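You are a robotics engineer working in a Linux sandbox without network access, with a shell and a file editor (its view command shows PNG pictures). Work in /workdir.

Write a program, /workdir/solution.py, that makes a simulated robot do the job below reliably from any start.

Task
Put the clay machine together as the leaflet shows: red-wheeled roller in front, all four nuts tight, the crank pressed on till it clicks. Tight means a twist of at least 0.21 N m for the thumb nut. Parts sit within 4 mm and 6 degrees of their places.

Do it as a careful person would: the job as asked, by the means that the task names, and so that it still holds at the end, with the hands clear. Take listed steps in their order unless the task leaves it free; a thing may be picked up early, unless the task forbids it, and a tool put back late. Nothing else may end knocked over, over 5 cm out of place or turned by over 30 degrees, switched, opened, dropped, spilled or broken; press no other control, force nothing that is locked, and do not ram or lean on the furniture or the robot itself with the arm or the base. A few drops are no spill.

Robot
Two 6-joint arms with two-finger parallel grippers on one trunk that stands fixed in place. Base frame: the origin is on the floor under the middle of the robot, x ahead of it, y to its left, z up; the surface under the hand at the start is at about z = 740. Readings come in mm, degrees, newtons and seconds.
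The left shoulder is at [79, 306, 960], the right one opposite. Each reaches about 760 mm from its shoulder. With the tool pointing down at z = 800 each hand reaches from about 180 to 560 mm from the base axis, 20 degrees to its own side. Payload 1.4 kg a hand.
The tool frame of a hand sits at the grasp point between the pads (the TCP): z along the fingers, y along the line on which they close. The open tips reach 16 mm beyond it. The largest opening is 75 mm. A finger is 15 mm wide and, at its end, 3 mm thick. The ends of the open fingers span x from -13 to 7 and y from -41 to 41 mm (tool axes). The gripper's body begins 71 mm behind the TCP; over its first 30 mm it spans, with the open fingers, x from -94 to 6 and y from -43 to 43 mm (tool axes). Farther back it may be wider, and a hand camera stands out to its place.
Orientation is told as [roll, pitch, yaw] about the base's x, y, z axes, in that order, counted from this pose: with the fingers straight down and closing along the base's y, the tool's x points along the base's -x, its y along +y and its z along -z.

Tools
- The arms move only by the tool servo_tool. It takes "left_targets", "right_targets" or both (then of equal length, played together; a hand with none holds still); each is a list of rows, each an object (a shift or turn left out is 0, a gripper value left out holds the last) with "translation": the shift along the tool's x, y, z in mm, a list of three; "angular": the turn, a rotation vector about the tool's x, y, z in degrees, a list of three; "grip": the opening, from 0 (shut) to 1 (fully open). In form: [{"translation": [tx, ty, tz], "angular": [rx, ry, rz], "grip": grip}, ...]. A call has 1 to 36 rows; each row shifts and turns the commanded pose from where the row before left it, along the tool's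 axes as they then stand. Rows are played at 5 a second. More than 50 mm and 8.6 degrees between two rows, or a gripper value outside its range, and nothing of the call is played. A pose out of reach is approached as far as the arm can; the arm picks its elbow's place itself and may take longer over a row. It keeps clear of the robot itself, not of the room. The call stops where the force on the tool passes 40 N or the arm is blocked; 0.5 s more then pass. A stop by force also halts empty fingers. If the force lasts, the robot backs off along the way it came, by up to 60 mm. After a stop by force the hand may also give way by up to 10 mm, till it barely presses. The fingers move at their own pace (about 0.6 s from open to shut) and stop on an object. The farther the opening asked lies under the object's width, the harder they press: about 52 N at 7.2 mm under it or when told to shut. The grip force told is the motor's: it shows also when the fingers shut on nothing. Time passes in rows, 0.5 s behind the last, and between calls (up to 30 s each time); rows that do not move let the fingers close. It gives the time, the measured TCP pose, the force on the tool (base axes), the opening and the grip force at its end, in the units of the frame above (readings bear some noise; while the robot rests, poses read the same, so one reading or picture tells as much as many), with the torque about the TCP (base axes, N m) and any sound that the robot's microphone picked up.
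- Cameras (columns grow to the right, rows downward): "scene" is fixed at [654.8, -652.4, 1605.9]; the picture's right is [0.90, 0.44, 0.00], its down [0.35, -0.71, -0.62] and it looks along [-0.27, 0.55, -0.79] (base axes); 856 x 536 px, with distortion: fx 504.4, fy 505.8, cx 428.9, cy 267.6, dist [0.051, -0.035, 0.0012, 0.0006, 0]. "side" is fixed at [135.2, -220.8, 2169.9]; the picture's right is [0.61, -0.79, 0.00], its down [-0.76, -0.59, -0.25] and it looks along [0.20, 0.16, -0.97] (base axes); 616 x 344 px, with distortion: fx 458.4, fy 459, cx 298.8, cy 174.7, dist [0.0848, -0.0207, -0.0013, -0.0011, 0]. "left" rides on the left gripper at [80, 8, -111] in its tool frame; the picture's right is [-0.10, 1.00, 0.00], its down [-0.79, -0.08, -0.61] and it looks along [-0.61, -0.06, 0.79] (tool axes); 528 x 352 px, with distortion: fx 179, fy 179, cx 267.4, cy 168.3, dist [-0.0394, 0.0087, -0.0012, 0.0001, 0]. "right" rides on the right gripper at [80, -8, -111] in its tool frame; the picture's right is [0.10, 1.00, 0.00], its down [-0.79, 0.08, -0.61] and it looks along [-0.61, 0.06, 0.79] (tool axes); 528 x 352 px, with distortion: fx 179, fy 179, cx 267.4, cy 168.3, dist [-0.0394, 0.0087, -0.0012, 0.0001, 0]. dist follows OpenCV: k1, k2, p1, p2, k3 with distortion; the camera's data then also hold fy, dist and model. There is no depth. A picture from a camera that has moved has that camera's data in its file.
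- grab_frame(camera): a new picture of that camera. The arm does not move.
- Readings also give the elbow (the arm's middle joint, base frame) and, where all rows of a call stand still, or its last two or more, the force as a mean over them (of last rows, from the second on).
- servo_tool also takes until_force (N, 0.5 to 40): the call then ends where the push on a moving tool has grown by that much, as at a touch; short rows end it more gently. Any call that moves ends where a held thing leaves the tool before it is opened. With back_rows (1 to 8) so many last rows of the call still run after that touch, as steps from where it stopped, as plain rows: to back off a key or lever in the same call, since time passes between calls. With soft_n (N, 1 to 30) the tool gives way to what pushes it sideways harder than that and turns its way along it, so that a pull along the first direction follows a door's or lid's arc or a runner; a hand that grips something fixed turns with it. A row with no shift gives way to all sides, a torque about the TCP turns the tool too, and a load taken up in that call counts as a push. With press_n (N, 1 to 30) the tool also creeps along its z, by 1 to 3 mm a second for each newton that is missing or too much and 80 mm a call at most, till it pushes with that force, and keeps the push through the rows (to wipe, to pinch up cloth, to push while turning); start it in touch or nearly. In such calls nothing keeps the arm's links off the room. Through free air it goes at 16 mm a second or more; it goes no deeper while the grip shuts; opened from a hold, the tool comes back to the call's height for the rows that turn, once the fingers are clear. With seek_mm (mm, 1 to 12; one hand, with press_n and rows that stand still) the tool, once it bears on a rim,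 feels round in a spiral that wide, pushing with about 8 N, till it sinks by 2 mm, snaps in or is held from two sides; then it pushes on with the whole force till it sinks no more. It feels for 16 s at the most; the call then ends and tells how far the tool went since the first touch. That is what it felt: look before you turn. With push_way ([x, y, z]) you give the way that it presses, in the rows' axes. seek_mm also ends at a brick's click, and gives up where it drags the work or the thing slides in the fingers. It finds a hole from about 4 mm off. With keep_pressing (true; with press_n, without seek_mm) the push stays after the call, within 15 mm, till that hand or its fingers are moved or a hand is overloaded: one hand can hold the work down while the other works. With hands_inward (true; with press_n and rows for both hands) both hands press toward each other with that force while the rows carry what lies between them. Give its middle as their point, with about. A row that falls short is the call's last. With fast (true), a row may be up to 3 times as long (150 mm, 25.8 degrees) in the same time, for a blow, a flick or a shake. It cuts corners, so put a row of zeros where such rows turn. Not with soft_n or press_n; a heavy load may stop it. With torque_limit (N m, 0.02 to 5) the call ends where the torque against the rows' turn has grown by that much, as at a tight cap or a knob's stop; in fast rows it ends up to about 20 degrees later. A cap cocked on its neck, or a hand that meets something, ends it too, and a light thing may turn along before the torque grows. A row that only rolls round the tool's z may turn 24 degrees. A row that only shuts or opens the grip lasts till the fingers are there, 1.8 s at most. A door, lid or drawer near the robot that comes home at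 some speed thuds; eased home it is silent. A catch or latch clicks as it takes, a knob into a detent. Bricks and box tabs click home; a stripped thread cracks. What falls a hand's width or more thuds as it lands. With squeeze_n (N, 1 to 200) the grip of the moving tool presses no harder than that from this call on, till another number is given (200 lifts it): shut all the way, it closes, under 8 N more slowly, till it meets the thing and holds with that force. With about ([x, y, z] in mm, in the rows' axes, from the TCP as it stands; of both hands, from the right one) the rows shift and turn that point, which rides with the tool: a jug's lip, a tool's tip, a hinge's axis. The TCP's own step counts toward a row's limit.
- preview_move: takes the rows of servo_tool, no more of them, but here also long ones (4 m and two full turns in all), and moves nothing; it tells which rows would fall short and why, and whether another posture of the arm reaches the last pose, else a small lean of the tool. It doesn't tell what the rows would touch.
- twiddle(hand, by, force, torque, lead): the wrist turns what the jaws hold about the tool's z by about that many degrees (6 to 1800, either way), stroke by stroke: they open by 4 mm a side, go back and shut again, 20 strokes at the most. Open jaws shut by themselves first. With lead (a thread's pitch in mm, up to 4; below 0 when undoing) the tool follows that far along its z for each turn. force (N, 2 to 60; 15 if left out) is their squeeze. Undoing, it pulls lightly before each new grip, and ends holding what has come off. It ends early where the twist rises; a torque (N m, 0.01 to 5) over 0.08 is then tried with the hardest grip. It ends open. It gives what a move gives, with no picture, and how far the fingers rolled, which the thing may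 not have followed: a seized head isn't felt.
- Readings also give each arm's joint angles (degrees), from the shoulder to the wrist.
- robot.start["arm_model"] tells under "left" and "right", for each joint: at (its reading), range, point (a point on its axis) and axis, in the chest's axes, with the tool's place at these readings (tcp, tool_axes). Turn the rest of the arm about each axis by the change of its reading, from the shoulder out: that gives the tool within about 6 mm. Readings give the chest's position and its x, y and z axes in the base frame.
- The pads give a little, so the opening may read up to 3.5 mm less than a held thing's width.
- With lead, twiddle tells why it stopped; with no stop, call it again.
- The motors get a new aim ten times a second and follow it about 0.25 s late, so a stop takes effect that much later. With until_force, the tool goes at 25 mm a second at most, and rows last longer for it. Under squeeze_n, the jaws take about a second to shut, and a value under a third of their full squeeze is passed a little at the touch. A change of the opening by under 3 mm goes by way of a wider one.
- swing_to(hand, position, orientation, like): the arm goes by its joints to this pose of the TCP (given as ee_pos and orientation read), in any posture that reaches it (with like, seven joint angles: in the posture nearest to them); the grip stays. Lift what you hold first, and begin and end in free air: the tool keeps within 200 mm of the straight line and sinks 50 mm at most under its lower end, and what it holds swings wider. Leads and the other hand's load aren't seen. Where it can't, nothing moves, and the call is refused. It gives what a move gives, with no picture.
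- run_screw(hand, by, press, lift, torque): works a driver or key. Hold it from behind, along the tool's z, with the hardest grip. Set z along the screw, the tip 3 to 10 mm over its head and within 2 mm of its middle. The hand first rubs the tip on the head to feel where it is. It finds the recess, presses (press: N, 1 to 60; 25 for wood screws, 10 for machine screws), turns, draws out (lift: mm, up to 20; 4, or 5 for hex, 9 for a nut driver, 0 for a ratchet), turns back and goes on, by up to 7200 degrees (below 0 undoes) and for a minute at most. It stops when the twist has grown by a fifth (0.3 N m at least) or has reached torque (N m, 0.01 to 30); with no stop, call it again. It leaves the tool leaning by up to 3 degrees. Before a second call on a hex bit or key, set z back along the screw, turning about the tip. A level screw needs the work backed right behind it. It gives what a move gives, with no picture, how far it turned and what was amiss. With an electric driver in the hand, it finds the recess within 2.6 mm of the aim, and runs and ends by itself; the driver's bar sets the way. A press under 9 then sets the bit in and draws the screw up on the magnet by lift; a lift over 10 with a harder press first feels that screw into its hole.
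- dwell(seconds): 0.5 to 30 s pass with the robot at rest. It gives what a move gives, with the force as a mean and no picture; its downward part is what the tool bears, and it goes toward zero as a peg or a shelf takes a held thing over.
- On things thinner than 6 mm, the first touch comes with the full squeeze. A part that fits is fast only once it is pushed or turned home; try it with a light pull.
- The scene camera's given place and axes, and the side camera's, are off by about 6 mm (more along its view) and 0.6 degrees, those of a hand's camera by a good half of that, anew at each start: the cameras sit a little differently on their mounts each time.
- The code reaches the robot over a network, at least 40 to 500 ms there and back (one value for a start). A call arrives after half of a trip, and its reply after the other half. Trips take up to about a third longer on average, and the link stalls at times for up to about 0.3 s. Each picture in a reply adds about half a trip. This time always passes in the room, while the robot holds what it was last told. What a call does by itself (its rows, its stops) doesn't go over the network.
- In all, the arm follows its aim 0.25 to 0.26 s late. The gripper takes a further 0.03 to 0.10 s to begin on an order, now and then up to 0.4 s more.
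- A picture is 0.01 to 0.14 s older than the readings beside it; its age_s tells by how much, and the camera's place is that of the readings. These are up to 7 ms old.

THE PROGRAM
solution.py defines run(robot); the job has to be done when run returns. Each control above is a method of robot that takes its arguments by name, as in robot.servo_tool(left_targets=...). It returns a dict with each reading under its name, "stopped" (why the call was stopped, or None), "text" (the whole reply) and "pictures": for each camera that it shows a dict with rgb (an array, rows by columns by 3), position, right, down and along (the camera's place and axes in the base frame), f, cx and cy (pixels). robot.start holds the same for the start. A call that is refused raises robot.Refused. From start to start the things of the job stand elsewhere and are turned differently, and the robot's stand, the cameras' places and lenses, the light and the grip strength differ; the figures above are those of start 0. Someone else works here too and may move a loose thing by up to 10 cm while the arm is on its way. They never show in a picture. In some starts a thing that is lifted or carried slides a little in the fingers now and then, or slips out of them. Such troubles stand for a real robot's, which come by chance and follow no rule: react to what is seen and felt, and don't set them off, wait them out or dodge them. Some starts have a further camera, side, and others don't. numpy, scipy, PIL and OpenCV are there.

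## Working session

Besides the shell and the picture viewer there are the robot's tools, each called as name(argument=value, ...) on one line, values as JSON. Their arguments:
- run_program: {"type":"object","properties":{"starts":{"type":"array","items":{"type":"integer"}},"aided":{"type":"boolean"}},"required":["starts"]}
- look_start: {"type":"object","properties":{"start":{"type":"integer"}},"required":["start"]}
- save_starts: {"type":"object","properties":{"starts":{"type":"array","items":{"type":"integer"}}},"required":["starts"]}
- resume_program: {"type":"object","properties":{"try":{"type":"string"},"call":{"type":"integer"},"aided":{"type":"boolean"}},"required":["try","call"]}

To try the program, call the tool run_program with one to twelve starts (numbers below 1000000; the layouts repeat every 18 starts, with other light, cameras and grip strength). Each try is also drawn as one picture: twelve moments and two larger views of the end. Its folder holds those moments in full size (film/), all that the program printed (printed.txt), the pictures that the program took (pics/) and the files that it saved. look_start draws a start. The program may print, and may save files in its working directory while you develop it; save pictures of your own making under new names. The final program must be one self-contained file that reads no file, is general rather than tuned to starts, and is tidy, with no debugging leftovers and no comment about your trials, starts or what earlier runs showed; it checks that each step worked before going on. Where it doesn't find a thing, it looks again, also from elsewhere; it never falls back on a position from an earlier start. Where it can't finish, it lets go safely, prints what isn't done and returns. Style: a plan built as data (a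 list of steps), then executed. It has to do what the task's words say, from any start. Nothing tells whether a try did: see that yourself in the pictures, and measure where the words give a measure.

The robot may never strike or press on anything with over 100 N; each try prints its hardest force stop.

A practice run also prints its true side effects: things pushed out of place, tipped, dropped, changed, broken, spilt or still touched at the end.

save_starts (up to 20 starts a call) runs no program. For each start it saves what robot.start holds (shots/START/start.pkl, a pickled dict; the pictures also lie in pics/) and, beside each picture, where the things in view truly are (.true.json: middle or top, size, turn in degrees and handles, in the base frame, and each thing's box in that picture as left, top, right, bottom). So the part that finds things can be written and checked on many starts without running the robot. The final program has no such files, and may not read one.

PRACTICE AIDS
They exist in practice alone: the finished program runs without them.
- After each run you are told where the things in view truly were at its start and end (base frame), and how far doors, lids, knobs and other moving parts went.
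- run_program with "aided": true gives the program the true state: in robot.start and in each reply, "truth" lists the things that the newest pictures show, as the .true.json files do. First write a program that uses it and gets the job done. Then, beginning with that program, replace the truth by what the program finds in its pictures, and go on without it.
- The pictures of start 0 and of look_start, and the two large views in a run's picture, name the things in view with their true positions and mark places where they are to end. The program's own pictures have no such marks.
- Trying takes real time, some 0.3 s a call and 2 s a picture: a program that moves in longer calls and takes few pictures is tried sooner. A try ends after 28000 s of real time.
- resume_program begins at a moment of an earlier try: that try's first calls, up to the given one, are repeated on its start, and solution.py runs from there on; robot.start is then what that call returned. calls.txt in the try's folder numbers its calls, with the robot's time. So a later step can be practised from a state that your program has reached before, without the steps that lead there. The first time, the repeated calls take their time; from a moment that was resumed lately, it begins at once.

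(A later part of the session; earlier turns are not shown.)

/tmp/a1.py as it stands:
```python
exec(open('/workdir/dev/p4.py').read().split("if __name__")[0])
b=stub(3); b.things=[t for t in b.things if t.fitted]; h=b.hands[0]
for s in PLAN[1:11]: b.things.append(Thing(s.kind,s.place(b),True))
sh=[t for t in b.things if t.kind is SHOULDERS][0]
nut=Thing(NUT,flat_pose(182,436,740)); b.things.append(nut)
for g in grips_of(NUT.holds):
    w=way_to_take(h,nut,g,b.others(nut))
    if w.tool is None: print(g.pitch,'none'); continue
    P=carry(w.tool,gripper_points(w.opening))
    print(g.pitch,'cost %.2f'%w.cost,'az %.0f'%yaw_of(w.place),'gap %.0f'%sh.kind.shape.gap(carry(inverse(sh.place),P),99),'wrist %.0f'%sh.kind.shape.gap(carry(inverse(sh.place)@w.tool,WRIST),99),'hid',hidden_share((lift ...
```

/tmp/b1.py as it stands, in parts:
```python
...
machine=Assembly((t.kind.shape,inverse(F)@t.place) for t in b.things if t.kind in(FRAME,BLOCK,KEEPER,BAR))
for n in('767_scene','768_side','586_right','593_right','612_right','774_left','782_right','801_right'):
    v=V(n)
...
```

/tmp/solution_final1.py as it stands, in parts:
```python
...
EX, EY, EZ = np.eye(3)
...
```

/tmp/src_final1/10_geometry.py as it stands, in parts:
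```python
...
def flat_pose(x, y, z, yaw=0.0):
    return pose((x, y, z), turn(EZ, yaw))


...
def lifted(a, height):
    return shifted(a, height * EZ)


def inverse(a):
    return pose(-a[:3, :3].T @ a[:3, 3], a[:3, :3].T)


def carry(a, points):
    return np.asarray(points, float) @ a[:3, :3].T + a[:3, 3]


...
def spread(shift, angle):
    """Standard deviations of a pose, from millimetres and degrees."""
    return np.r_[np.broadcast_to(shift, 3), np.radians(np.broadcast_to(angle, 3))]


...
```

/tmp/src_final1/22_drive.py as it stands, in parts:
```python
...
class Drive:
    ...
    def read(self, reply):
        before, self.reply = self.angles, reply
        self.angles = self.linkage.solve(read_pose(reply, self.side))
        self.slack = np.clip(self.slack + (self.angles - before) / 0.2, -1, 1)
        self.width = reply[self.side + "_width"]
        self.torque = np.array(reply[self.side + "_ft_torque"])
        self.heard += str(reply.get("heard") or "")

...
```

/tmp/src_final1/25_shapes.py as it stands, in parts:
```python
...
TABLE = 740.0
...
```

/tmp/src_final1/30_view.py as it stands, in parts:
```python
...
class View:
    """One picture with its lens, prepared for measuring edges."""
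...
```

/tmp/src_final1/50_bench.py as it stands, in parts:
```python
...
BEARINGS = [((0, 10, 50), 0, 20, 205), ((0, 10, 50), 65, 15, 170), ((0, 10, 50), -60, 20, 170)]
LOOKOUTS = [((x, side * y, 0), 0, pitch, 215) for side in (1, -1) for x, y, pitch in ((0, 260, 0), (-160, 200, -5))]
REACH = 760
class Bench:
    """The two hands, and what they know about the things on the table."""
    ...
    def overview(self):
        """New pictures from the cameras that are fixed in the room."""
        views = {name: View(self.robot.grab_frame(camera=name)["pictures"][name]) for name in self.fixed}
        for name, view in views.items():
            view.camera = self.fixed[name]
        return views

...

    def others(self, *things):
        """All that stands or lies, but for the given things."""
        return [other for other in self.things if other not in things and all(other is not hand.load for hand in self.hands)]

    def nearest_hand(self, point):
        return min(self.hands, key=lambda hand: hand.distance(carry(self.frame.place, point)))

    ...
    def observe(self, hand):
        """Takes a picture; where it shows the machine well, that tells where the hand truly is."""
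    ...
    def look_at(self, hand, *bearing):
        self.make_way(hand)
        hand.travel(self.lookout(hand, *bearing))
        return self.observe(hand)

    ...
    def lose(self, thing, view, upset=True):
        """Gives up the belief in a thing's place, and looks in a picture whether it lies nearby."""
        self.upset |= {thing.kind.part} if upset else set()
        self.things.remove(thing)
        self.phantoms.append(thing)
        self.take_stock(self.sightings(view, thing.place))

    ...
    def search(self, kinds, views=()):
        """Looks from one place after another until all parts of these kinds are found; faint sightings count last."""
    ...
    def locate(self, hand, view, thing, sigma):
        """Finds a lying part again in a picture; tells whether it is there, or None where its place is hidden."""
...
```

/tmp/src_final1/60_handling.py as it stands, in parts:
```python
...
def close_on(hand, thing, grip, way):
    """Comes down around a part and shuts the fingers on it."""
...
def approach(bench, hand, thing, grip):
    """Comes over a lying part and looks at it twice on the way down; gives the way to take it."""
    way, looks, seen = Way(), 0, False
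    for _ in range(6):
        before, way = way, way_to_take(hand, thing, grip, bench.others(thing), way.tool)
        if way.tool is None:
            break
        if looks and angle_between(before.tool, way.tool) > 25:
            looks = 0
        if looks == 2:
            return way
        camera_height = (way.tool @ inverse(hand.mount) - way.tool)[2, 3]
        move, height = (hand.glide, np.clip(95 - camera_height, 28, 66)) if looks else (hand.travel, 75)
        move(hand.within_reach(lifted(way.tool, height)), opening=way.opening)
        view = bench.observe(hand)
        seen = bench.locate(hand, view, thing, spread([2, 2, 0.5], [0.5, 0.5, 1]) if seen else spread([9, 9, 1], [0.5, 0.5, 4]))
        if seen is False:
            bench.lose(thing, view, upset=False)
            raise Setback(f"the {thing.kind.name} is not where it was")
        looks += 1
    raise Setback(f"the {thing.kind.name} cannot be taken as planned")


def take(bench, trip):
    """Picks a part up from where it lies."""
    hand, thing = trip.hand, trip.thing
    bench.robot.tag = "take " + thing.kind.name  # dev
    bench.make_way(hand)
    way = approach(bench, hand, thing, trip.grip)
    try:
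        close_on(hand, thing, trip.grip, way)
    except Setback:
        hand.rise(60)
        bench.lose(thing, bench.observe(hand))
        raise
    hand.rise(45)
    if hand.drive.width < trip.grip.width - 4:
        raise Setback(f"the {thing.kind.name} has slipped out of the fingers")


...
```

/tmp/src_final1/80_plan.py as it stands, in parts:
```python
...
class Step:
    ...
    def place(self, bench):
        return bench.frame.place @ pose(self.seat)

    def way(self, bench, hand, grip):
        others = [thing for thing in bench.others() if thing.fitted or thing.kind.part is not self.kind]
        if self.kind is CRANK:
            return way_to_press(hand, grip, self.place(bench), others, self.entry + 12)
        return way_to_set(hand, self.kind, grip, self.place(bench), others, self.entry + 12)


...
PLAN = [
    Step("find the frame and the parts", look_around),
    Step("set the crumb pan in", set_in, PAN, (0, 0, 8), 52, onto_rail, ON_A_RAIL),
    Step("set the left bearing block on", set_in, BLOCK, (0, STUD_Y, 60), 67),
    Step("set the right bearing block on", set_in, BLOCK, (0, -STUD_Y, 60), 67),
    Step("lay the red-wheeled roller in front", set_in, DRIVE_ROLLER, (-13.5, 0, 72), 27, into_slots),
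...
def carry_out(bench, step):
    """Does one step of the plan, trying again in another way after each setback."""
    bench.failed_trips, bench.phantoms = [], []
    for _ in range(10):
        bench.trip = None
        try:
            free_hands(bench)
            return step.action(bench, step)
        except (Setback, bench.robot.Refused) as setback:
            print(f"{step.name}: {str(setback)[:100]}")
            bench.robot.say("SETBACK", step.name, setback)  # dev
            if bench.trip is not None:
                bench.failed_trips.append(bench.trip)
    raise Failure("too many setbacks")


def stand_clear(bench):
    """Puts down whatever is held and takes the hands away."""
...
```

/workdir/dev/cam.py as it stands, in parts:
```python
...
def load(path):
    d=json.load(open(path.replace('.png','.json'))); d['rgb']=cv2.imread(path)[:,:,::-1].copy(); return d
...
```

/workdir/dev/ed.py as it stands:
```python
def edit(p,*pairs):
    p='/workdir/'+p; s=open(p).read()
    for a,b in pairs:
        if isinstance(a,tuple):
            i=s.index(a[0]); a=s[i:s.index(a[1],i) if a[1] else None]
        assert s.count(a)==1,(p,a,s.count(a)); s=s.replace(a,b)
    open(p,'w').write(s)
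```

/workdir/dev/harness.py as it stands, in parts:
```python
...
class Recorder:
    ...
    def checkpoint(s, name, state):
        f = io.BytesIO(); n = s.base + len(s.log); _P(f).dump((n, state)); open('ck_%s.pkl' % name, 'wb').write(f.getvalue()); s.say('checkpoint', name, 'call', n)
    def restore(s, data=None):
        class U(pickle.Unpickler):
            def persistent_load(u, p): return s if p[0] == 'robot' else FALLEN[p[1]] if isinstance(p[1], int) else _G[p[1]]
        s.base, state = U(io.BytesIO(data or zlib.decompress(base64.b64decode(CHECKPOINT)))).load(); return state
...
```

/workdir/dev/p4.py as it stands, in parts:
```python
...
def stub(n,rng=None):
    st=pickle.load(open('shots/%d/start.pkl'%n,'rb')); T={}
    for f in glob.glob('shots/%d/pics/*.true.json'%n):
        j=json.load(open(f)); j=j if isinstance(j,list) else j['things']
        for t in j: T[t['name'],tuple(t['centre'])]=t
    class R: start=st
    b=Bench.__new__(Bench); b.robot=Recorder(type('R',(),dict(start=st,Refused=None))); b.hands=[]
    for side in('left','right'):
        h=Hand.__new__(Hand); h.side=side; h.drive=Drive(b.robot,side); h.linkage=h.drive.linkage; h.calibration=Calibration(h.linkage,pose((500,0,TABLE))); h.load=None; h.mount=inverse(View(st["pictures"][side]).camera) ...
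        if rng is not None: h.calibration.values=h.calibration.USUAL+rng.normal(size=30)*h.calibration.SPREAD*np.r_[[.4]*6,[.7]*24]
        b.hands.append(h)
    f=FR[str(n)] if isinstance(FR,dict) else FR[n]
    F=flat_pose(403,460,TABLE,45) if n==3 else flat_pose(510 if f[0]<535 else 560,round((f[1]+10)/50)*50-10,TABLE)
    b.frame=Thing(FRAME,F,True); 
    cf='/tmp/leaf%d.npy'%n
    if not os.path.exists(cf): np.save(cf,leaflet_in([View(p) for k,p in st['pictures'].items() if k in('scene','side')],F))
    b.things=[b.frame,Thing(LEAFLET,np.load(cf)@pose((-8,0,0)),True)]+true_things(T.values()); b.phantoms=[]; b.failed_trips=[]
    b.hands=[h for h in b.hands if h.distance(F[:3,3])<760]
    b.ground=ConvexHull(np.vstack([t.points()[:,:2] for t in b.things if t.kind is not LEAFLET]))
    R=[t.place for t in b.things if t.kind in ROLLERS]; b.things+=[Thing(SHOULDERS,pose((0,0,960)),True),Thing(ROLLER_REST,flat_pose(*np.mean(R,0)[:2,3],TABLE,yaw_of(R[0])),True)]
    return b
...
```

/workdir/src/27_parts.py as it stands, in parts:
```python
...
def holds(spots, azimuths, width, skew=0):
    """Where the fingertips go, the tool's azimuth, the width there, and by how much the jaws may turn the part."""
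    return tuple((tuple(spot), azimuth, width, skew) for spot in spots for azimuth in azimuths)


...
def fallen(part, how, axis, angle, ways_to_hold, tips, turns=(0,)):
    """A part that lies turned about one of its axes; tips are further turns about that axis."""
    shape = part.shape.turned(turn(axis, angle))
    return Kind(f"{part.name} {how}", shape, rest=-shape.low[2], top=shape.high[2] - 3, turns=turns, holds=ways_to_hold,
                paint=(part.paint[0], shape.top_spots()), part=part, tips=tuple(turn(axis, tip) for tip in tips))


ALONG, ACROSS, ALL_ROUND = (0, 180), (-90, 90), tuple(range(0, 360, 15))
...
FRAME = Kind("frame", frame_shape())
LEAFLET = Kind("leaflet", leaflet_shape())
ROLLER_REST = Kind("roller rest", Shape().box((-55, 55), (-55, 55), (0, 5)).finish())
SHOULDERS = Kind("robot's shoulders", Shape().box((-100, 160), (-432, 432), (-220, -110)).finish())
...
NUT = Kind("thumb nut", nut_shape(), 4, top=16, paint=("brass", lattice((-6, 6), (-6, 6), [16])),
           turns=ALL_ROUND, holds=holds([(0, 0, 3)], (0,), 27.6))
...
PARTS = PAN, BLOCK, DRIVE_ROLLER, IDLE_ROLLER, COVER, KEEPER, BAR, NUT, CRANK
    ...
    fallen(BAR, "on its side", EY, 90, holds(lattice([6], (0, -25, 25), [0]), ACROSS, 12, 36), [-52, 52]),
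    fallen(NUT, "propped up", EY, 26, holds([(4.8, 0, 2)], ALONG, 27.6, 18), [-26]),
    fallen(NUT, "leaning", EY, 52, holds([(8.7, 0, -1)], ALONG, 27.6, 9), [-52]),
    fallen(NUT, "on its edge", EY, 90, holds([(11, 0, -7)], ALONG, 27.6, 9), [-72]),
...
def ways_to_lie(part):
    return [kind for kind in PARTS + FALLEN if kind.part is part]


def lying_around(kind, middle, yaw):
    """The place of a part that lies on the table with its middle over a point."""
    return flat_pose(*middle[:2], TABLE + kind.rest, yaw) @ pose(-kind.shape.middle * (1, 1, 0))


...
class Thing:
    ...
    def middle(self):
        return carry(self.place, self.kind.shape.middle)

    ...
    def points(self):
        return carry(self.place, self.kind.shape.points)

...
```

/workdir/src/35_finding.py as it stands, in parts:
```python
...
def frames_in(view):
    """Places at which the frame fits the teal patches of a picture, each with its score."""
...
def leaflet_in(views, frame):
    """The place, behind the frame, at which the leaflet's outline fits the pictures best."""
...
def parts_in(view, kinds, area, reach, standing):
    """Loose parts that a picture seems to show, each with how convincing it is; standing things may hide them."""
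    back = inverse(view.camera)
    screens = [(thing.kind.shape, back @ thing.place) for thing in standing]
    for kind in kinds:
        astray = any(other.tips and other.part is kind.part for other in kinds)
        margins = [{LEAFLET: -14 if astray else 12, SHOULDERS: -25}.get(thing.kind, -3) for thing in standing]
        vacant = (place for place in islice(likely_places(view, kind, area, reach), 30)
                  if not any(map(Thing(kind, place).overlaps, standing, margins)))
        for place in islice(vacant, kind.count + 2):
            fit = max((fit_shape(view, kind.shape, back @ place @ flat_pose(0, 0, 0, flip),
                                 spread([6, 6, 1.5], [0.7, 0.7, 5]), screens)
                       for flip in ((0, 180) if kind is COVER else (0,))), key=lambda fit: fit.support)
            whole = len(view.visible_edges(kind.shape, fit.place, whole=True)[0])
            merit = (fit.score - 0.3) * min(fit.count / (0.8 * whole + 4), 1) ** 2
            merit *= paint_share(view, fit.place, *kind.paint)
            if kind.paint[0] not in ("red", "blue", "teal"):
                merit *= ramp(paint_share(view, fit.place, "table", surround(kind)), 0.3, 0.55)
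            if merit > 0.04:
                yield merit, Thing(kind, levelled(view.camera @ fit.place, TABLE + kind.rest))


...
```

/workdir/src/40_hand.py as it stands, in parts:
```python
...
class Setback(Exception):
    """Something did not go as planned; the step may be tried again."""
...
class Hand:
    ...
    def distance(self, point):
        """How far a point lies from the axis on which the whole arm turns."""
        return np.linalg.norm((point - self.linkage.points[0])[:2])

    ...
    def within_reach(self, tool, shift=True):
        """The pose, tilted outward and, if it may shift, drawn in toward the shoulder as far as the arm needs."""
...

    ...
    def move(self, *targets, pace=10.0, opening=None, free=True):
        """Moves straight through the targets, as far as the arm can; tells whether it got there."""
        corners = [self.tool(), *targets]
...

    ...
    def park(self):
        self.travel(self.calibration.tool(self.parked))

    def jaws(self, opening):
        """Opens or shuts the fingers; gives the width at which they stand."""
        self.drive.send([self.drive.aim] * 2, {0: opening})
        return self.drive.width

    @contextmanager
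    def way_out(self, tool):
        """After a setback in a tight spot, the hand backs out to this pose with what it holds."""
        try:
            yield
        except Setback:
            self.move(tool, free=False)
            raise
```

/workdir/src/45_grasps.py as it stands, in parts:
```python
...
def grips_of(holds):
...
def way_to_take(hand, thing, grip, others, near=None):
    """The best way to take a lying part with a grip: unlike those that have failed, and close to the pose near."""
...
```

```bash
cd /workdir && python - <<'E'
exec(open('/workdir/dev/ed.py').read())
edit('src/60_handling.py',('''        move(hand.within_reach(lifted(way.tool, height)), opening=way.opening)
        view = bench.observe(hand)
        seen = bench.locate(hand, view, thing, spread([2, 2, 0.5], [0.5, 0.5, 1]) if seen else spread([9, 9, 1], [0.5, 0.5, 4]))
        if seen is False:
            bench.lose(thing, view, upset=False)
            raise Setback(f"the {thing.kind.name} is not where it was")
''','''        sigma = spread([2, 2, 0.5], [0.5, 0.5, 1]) if seen else spread([9, 9, 1], [0.5, 0.5, 4])
        with hand.trying(way.tool):
            move(hand.within_reach(lifted(way.tool, height)), opening=way.opening)
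            view = bench.observe(hand)
            seen = bench.locate(hand, view, thing, sigma)
            if seen is False:
                bench.lose(thing, view, upset=False)
                raise Setback(f"the {thing.kind.name} is not where it was")
'''),('''        close_on(hand, thing, trip.grip, way)
    except Setback:
''','''        with hand.trying(way.tool):
            close_on(hand, thing, trip.grip, way)
    except Setback:
'''))
edit('src/40_hand.py',('''    @contextmanager
    def way_out(''','''    @contextmanager
    def trying(self, tool):
        """After a setback, this pose is remembered as a way in which taking a part has failed."""
        try:
            yield
        except Setback:
            self.failed_ways.append(tool)
            raise

    @contextmanager
    def way_out('''))
edit('src/80_plan.py',('''    bench.failed_trips, bench.phantoms = [], []
''','''    bench.forget_setbacks()
'''))
edit('src/50_bench.py',('''    def others(self, *things):''','''    def forget_setbacks(self):
        self.failed_trips, self.phantoms = [], []
        for hand in self.hands:
            hand.failed_ways = []

    def others(self, *things):'''))
edit('dev/p4.py',("h.load=None;","h.load=None; h.failed_ways=[];"))
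E
python /tmp/a1.py
cat > dev/mkres.py <<'E'
# dev program that goes on at the last nut of a tidy try: python dev/mkres.py TRYDIR LAYOUT
exec(open('/workdir/dev/p4.py').read().split("if __name__")[0])
D=sys.argv[1]+'/pics/'; n=int(sys.argv[2]); b=stub(n); F=b.frame.place; cams={}; vs=[]
def V(f):
    j=json.load(open(f[:-3]+'json')); j['rgb']=cv2.imread(f)[:,:,::-1].copy(); return View(j)
for c in('scene','side'):
    v=V(sorted(glob.glob(D+'0??_%s.png'%c))[1]); f=sorted(frames_in(v),key=lambda s:-s[0]); v.camera=F@inverse(f[0][1])@v.camera; cams[c]=v.camera.tolist(); vs.append(v)
L=leaflet_in(vs,F); st=pickle.load(open('shots/%d/start.pkl'%n,'rb'))
rest={2:(331,4,-2),3:(277,338,47)}[n]
open('/tmp/res.py','w').write('''
def run(robot):
    st=dict(robot.start); st.update(robot.dwell(seconds=0.5)); st.setdefault('arm_model',%r); st['pictures']={c:robot.grab_frame(camera=c)['pictures'][c] for c in('left','right')}; robot.start=st
    b=Bench(robot); F=np.array(%r); b.frame=Thing(FRAME,F,True); b.fixed={k:np.array(v) for k,v in %r.items()}
    b.things=[b.frame,Thing(LEAFLET,np.array(%r),True),Thing(SHOULDERS,b.hands[0].linkage.chest,True),Thing(ROLLER_REST,flat_pose(%r,%r,TABLE,%r),True)]+[Thing(s.kind,s.place(b),True) for s in PLAN[1:11]+PLAN[11:17:2]]
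    b.hands=[h for h in b.hands if h.distance(F[:3,3])<REACH]; b.ground=ConvexHull(np.array(%r)); b.upset={NUT} if %r else set()
    for h in b.hands:
        for s in BEARINGS+[s for s in LOOKOUTS if b.nearest_hand(s[0]) is h][:2]: b.look_at(h,*s)
    b.search(PARTS)
    robot.checkpoint('a',(b,17))
    try: carry_out(b,PLAN[17])
    finally: stand_clear(b); b.overview()
'''%(json.loads(json.dumps(st['arm_model'],default=lambda a:a.tolist())),F.tolist(),cams,L.tolist(),*rest,b.ground.points[b.ground.vertices].tolist(),n==2))
E
python dev/mkres.py runs/039_start723 3 && cp /tmp/res.py /tmp/res723.py && python dev/mkres.py runs/039_start722 2 && cp /tmp/res.py /tmp/res722.py && dev/mk.sh /tmp/res722.py
```

```text
-30.0 cost 0.12 az 60 gap 10 wrist 62 hid 0.0 cam [170. 432. 968.] room [ 91.  71.  34.  34.  77. 108.]
-22.5 cost 0.86 az 60 gap 10 wrist 60 hid 0.5 cam [161. 416. 965.] room [ 91.  78.  26.  42.  77. 107.]
-15.0 cost 1.58 az 15 gap 21 wrist 62 hid 1.0 cam [135. 432. 960.] room [106.  86.  16.  52.  74.  92.]
-7.5 cost 2.07 az 0 gap 15 wrist 64 hid 0.75 cam [118. 453. 953.] room [106.  92.  10.  58.  78.  76.]
0.0 cost 3.46 az 0 gap 15 wrist 66 hid 0.75 cam [102. 461. 943.] room [100.  96.   7.  59.  74.  70.]
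7.5 cost 6.32 az 0 gap 6 wrist 57 hid 0.75 cam [ 87. 460. 933.] room [95. 97.  2. 64. 69. 66.]
15.0 none
22.5 none
30.0 none
37.5 none
45.0 none
52.5 none
60.0 none
```

resume_program(try="039_start722", call=694, aided=true)

```text
start 722: the program crashed; ended at 2863 s after 296 calls; force stops 0; side effects: none; picture: runs/040_start722/film.png
truly, at the start (base frame, mm): crumb pan middle [314.0, -283.0, 750.0], turned -91.0 degrees; bearing block middle [420.0, -80.0, 754.0], turned 170.0 degrees; roller keeper middle [591.0, -89.0, 752.0], turned -13.0 degrees; tie bar middle [394.0, -287.0, 746.0], turned -96.0 degrees; bearing block middle [544.0, 344.0, 754.0], turned -76.0 degrees; roller keeper middle [421.0, 280.0, 752.0], turned -4.0 degrees; tie bar middle [499.0, -405.0, 746.0], turned -4.0 degrees; drive roller middle [300.0, 1.0, 760.0], turned -2.0 degrees; idle roller middle [360.0, 9.0, 760.0], turned -2.0 degrees; drive cover middle [495.0, 167.0, 791.0], turned -91.0 degrees; crank middle [522.0, -209.0, 750.0], turned -35.0 degrees; thumb nut middle [314.0, 260.0, 748.0], turned -58.0 degrees; thumb nut middle [304.0, 154.0, 748.0], turned 15.0 degrees; thumb nut middle [516.0, 289.0, 748.0], turned -3.0 degrees; thumb nut middle [555.0, 240.0, 748.0], turned -117.0 degrees; roller rest middle [331.0, 4.0, 747.0], turned -92.0 degrees
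truly, at the end (base frame, mm): crumb pan middle [509.0, -12.0, 758.0], turned 90.0 degrees; bearing block middle [509.0, -86.0, 814.0], turned 90.0 degrees; roller keeper middle [510.0, -85.0, 828.0], turned -89.0 degrees; tie bar middle [547.0, -10.0, 846.0], turned -90.0 degrees; bearing block middle [510.0, 65.0, 814.0], turned -90.0 degrees; roller keeper middle [511.0, 64.0, 828.0], turned -90.0 degrees; tie bar middle [473.0, -11.0, 846.0], turned 90.0 degrees; drive roller middle [496.0, -15.0, 812.0], turned 0.0 degrees; idle roller middle [523.0, -3.0, 812.0], turned 0.0 degrees; drive cover middle [510.0, 92.0, 799.0], turned -90.0 degrees; crank middle [522.0, -209.0, 750.0], turned -35.0 degrees; thumb nut middle [547.0, -85.0, 860.0], turned 177.0 degrees; thumb nut middle [690.0, -59.0, 751.0], turned -94.0 degrees; thumb nut middle [473.0, 65.0, 860.0], turned -27.0 degrees; thumb nut middle [547.0, 65.0, 860.0], turned 168.0 degrees; stepping stone middle [550.0, -585.0, 747.0], turned -90.0 degrees
start the front right nut: no hand can bring the thumb nut to its place
start the front right nut: no hand can bring the thumb nut to its place
start the front right nut: no hand can bring the thumb nut to its place
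start the front right nut: no hand can bring the thumb nut to its place
start the front right nut: no hand can bring the thumb nut to its place
start the front right nut: no hand can bring the thumb nut to its place
start the front right nut: no hand can bring the thumb nut to its place
start the front right nut: no hand can bring the thumb nut to its place
start the front right nut: no hand can bring the thumb nut to its place
start the front right nut: no hand can bring the thumb nut to its place
Traceback (most recent call last):
  File "solution.py", line 2561, in run
    try: _run(rec)
         ~~~~^^^^^
  File "solution.py", line 2523, in run
    try: carry_out(b,PLAN[17])
         ~~~~~~~~~^^^^^^^^^^^^
  File "solution.py", line 2473, in carry_out
    raise Failure("too many setbacks")
<run_path>.Failure: too many setbacks
```

```bash
cd /workdir; d=$(ls -d runs/04*| tail -1); echo $d; cat $d/said.txt | cut -c1-220
```

```text
runs/040_start722
[41] checkpoint a call 41
[48]    examine thumb nut leaning 36.3; thumb nut leaning 26.6; thumb nut propped up 25.0; thumb nut leaning 22.8;
[67] SETBACK start the front right nut no hand can bring the thumb nut to its place
[73]    examine thumb nut leaning 29.6; thumb nut leaning 24.6; thumb nut propped up 23.7; thumb nut propped up 22.1;
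[92] SETBACK start the front right nut no hand can bring the thumb nut to its place
[98]    examine thumb nut leaning 29.0; thumb nut leaning 24.7; thumb nut propped up 24.4; thumb nut propped up 21.6;
[117] SETBACK start the front right nut no hand can bring the thumb nut to its place
[123]    examine thumb nut leaning 27.8; thumb nut propped up 27.8; thumb nut propped up 24.2; thumb nut leaning 23.4;
[142] SETBACK start the front right nut no hand can bring the thumb nut to its place
[148]    examine thumb nut leaning 30.0; thumb nut leaning 27.4; thumb nut propped up 25.7; thumb nut propped up 22.6;
[167] SETBACK start the front right nut no hand can bring the thumb nut to its place
[173]    examine thumb nut leaning 30.8; thumb nut leaning 27.0; thumb nut propped up 26.1; thumb nut propped up 22.4;
[192] SETBACK start the front right nut no hand can bring the thumb nut to its place
[198]    examine thumb nut leaning 31.6; thumb nut leaning 27.7; thumb nut propped up 25.6; thumb nut propped up 23.8;
[217] SETBACK start the front right nut no hand can bring the thumb nut to its place
[223]    examine thumb nut leaning 32.6; thumb nut propped up 27.8; thumb nut leaning 27.2; thumb nut leaning 23.7;
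[242] SETBACK start the front right nut no hand can bring the thumb nut to its place
[248]    examine thumb nut leaning 32.1; thumb nut propped up 27.6; thumb nut propped up 24.8; thumb nut leaning 24.6;
[267] SETBACK start the front right nut no hand can bring the thumb nut to its place
[273]    examine thumb nut leaning 35.0; thumb nut leaning 27.2; thumb nut propped up 26.9; thumb nut propped up 26.3;
[292] SETBACK start the front right nut no hand can bring the thumb nut to its place
```

```bash
cd /workdir && cp /tmp/solution_final1.py solution.py; ls -l --time-style=+%H:%M:%S runs/040_start722 | awk '{print $6,$7}' | tr '\n' ';'; echo; ls -ltr --time-style=+%H:%M:%S runs/040_start722/pics/*.png | awk 'NR%15==1{print $6,$7}'; ls -ld --time-style=+%H:%M:%S runs/039*/film.png runs/039*/solution.py | awk '{print $6,$7}' | sort; awk '{if($2-p>6 && $4!="servo_tool" && NR>1)printf "%s:%.0f ",$1,$2-p; p=$2}' runs/040_start722/calls.txt | cut -c1-900; echo; uptime; ps aux --sort=-%cpu | head -5 | cut -c1-160; python - <<'E'
import time,numpy as np
t=time.time(); a=np.random.rand(300,300)
for i in range(200): a@a
s=0
for i in range(5000000): s+=i
print('bench',time.time()-t)
E
```

```text
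 ;00:00:00 calls.txt;16:45:53 ck_a.pkl;16:59:35 film;00:00:00 film.png;16:58:13 log.pkl;16:58:13 pics;16:58:13 printed.txt;16:58:04 said.txt;15:50:22 solution.py;
00:00:00 runs/040_start722/pics/995_left.png
00:00:00 runs/040_start722/pics/950_right.png
00:00:00 runs/040_start722/pics/903_right.png
00:00:00 runs/040_start722/pics/856_right.png
00:00:00 runs/040_start722/pics/809_right.png
00:00:00 runs/040_start722/pics/762_left.png
00:00:00 runs/040_start722/pics/1014_side.png
00:00:00 runs/039_start720/film.png
00:00:00 runs/039_start722/film.png
00:00:00 runs/039_start723/film.png
00:00:00 runs/039_start724/film.png
00:00:00 runs/039_start725/film.png
00:00:00 runs/039_start726/film.png
00:00:00 runs/039_start727/film.png
00:00:00 runs/039_start729/film.png
00:00:00 runs/039_start730/film.png
00:00:00 runs/039_start731/film.png
00:00:00 runs/039_start733/film.png
00:00:00 runs/039_start737/film.png
14:35:00 runs/039_start729/solution.py
14:35:00 runs/039_start730/solution.py
14:35:01 runs/039_start720/solution.py
14:35:01 runs/039_start733/solution.py
14:35:24 runs/039_start724/solution.py
14:35:27 runs/039_start722/solution.py
14:35:27 runs/039_start731/solution.py
14:35:29 runs/039_start723/solution.py
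14:35:49 runs/039_start725/solution.py
14:35:53 runs/039_start726/solution.py
14:35:55 runs/039_start727/solution.py
14:35:58 runs/039_start737/solution.py
7:8 39:23 202:10 

 17:03:13 up  4:54,  0 users,  load average: 0.02, 0.11, 0.08
USER       PID %CPU %MEM    VSZ   RSS TTY      STAT START   TIME COMMAND
root         1  0.5  0.3  65520 13396 ?        S<Ll 12:08   1:42 /process_api --firecracker-init --addr 0.0.0.0:2024 --max-ws-buffer-size 32768 --block-local-co
root      4112  0.1  0.0      0     0 ?        I    16:43   0:02 [kdamond.0]
root      3636  0.0  0.0      0     0 ?        I    15:23   0:01 [kworker/1:1-events]
bench 0.4159862995147705
```

```bash
cd /workdir && cat > /tmp/c1.py <<'E'
exec(open('/workdir/dev/p4.py').read().split("if __name__")[0])
r=Recorder(type('R',(),dict(start={},Refused=None))); b,_=r.restore(open('runs/040_start722/ck_a.pkl','rb').read())
nut=[t for t in b.things if t.kind.part is NUT and not t.fitted][0]; print(nut.kind.name,nut.middle()); L=[t for t in b.things if t.kind is LEAFLET][0]; print('in leaflet axes',carry(inverse(L.place),nut.middle()))
mid=np.array([690,-59,751.])
for kind in [NUT]+ways_to_lie(NUT)[1:3]:
  for yaw in (180,-160):
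    t=Thing(kind,lying_around(kind,mid,yaw)); out=[]
    for h in b.hands[1:]:
      for g in grips_of(kind.holds):
        if g.pitch<22: continue
        a=way_to_take(h,t,g,b.others(nut)).cost; c=way_to_take(h,t,g,b.others(nut,L)).cost; d=way_to_take(h,t,g,[]).cost
        if d<40: out.append('%d:%.0f/%.0f/%.0f'%(g.pitch,a,c,d))
    print(kind.name,yaw,*out,flush=True)
E
(timeout 80 python dev/mock.py 3 0 > /tmp/m1.txt 2>&1 &); timeout 40 python /tmp/c1.py; timeout 45 python dev/mock.py 11 2>&1 | tail -3; cat /tmp/m1.txt | tail
```

```text
thumb nut [686.85 -59.5  748.  ]
in leaflet axes [-106.56  -74.47    8.  ]
thumb nut 180 45:inf/2/2 52:inf/2/1
thumb nut -160 45:inf/2/2 52:inf/1/1
thumb nut propped up 180 45:inf/inf/2 52:inf/inf/1
thumb nut propped up -160 45:inf/2/2 52:inf/1/1
thumb nut leaning 180 45:inf/inf/2 52:inf/inf/1
thumb nut leaning -160 45:inf/2/1 52:inf/1/1
The clay machine is put together.
11 calls 597 rows 6258 t41 {}
The clay machine is put together.
3 calls 544 rows 5773 t24 {}
```

```bash
cd /workdir && python - <<'E'
exec(open('/workdir/dev/ed.py').read())
edit('src/27_parts.py',('''    fallen(NUT, "propped up", EY, 26, holds([(4.8, 0, 2)], ALONG, 27.6, 18), [-26]),
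''',''))
edit('src/35_finding.py',("LEAFLET: -14 if astray else 12","LEAFLET: 0 if astray else 12"))
E
python dev/final.py && diff /tmp/solution_final1.py solution.py; python -c "import solution"; cp solution.py /tmp/solution_final2.py; sed -i "s/,'586_right','593_right','612_right','774_left','782_right','801_right'/,'612_right'/" /tmp/b1.py; timeout 25 python /tmp/b1.py | cut -c1-200; cat /tmp/m1.txt | tail -2
```

```text
once only: ['run', '__post_init__']
dev words: []
2452 lines; longest 130 ; over 125: 16
1117d1116
<     margins = [{LEAFLET: 12, SHOULDERS: -25}.get(thing.kind, -3) for thing in standing]
1118a1118,1119
>         astray = any(other.tips and other.part is kind.part for other in kinds)
>         margins = [{LEAFLET: 0 if astray else 12, SHOULDERS: -25}.get(thing.kind, -3) for thing in standing]
1185a1187
>         self.failed_ways = []
1279a1282,1290
>     def trying(self, tool):
>         """After a setback, this pose is remembered as a way in which taking a part has failed."""
>         try:
>             yield
>         except Setback:
>             self.failed_ways.append(tool)
>             raise
> 
>     @contextmanager
1291c1302
< PITCHES = np.arange(-15, 61, 7.5)
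---
> PITCHES = np.arange(-30, 61, 7.5)
1370c1381
<     """The best way to take a lying part with a grip; it keeps close to the pose near, if one is given."""
---
>     """The best way to take a lying part with a grip: unlike those that have failed, and close to the pose near."""
1377a1389,1390
>     for failed in hand.failed_ways:
>         costs += (thing.distance(failed) < 50) * np.exp(-(angle_between(failed, tools) / 30) ** 2)
1387a1401
>             cost += sum(3 * (1 - other.gap(body) / 30) ** 2 for other in others if other.kind is SHOULDERS)
1560a1575,1579
>     def forget_setbacks(self):
>         self.failed_trips, self.phantoms = [], []
>         for hand in self.hands:
>             hand.failed_ways = []
> 
1831,1836c1850,1857
<         move(hand.within_reach(lifted(way.tool, height)), opening=way.opening)
<         view = bench.observe(hand)
<         seen = bench.locate(hand, view, thing, spread([2, 2, 0.5], [0.5, 0.5, 1]) if seen else spread([9, 9, 1], [0.5, 0.5, 4]))
<         if seen is False:
<             bench.lose(thing, view, upset=False)
<             raise Setback(f"the {thing.kind.name} is not where it was")
---
>         sigma = spread([2, 2, 0.5], [0.5, 0.5, 1]) if seen else spread([9, 9, 1], [0.5, 0.5, 4])
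>         with hand.trying(way.tool):
>             move(hand.within_reach(lifted(way.tool, height)), opening=way.opening)
>             view = bench.observe(hand)
>             seen = bench.locate(hand, view, thing, sigma)
>             if seen is False:
>                 bench.lose(thing, view, upset=False)
>                 raise Setback(f"the {thing.kind.name} is not where it was")
1847c1868,1869
<         close_on(hand, thing, trip.grip, way)
---
>         with hand.trying(way.tool):
>             close_on(hand, thing, trip.grip, way)
2398c2420
<     bench.failed_trips, bench.phantoms = [], []
---
>     bench.forget_setbacks()
leaflet [789.08  20.81 740.  ] 3.199607109991489
['thumb nut']
767_scene [('leaning', '0.19', [688.0, -59.0, 754.0], 0), ('on its edge', '0.17', [686.0, -59.0, 754.0], 0), ('upside down', '0.12', [688.0, -58.0, 748.0], 0), ('on its edge', '0.05', [692.0, -65.0, 7
768_side [('', '0.31', [687.0, -59.0, 748.0], 0), ('upside down', '0.27', [689.0, -61.0, 748.0], 0), ('leaning', '0.22', [687.0, -59.0, 754.0], -163), ('on its edge', '0.09', [683.0, -57.0, 754.0], -1
  frame 0.48 1110
612_right [('', '0.34', [313.0, 260.0, 748.0], 0), ('upside down', '0.20', [310.0, 266.0, 748.0], 0), ('leaning', '0.17', [316.0, 252.0, 754.0], -65), ('', '0.12', [685.0, -59.0, 748.0], 0), ('on its 
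The clay machine is put together.
0 calls 708 rows 6911 t39 {('set drive cover', 'frame'): 0}
```

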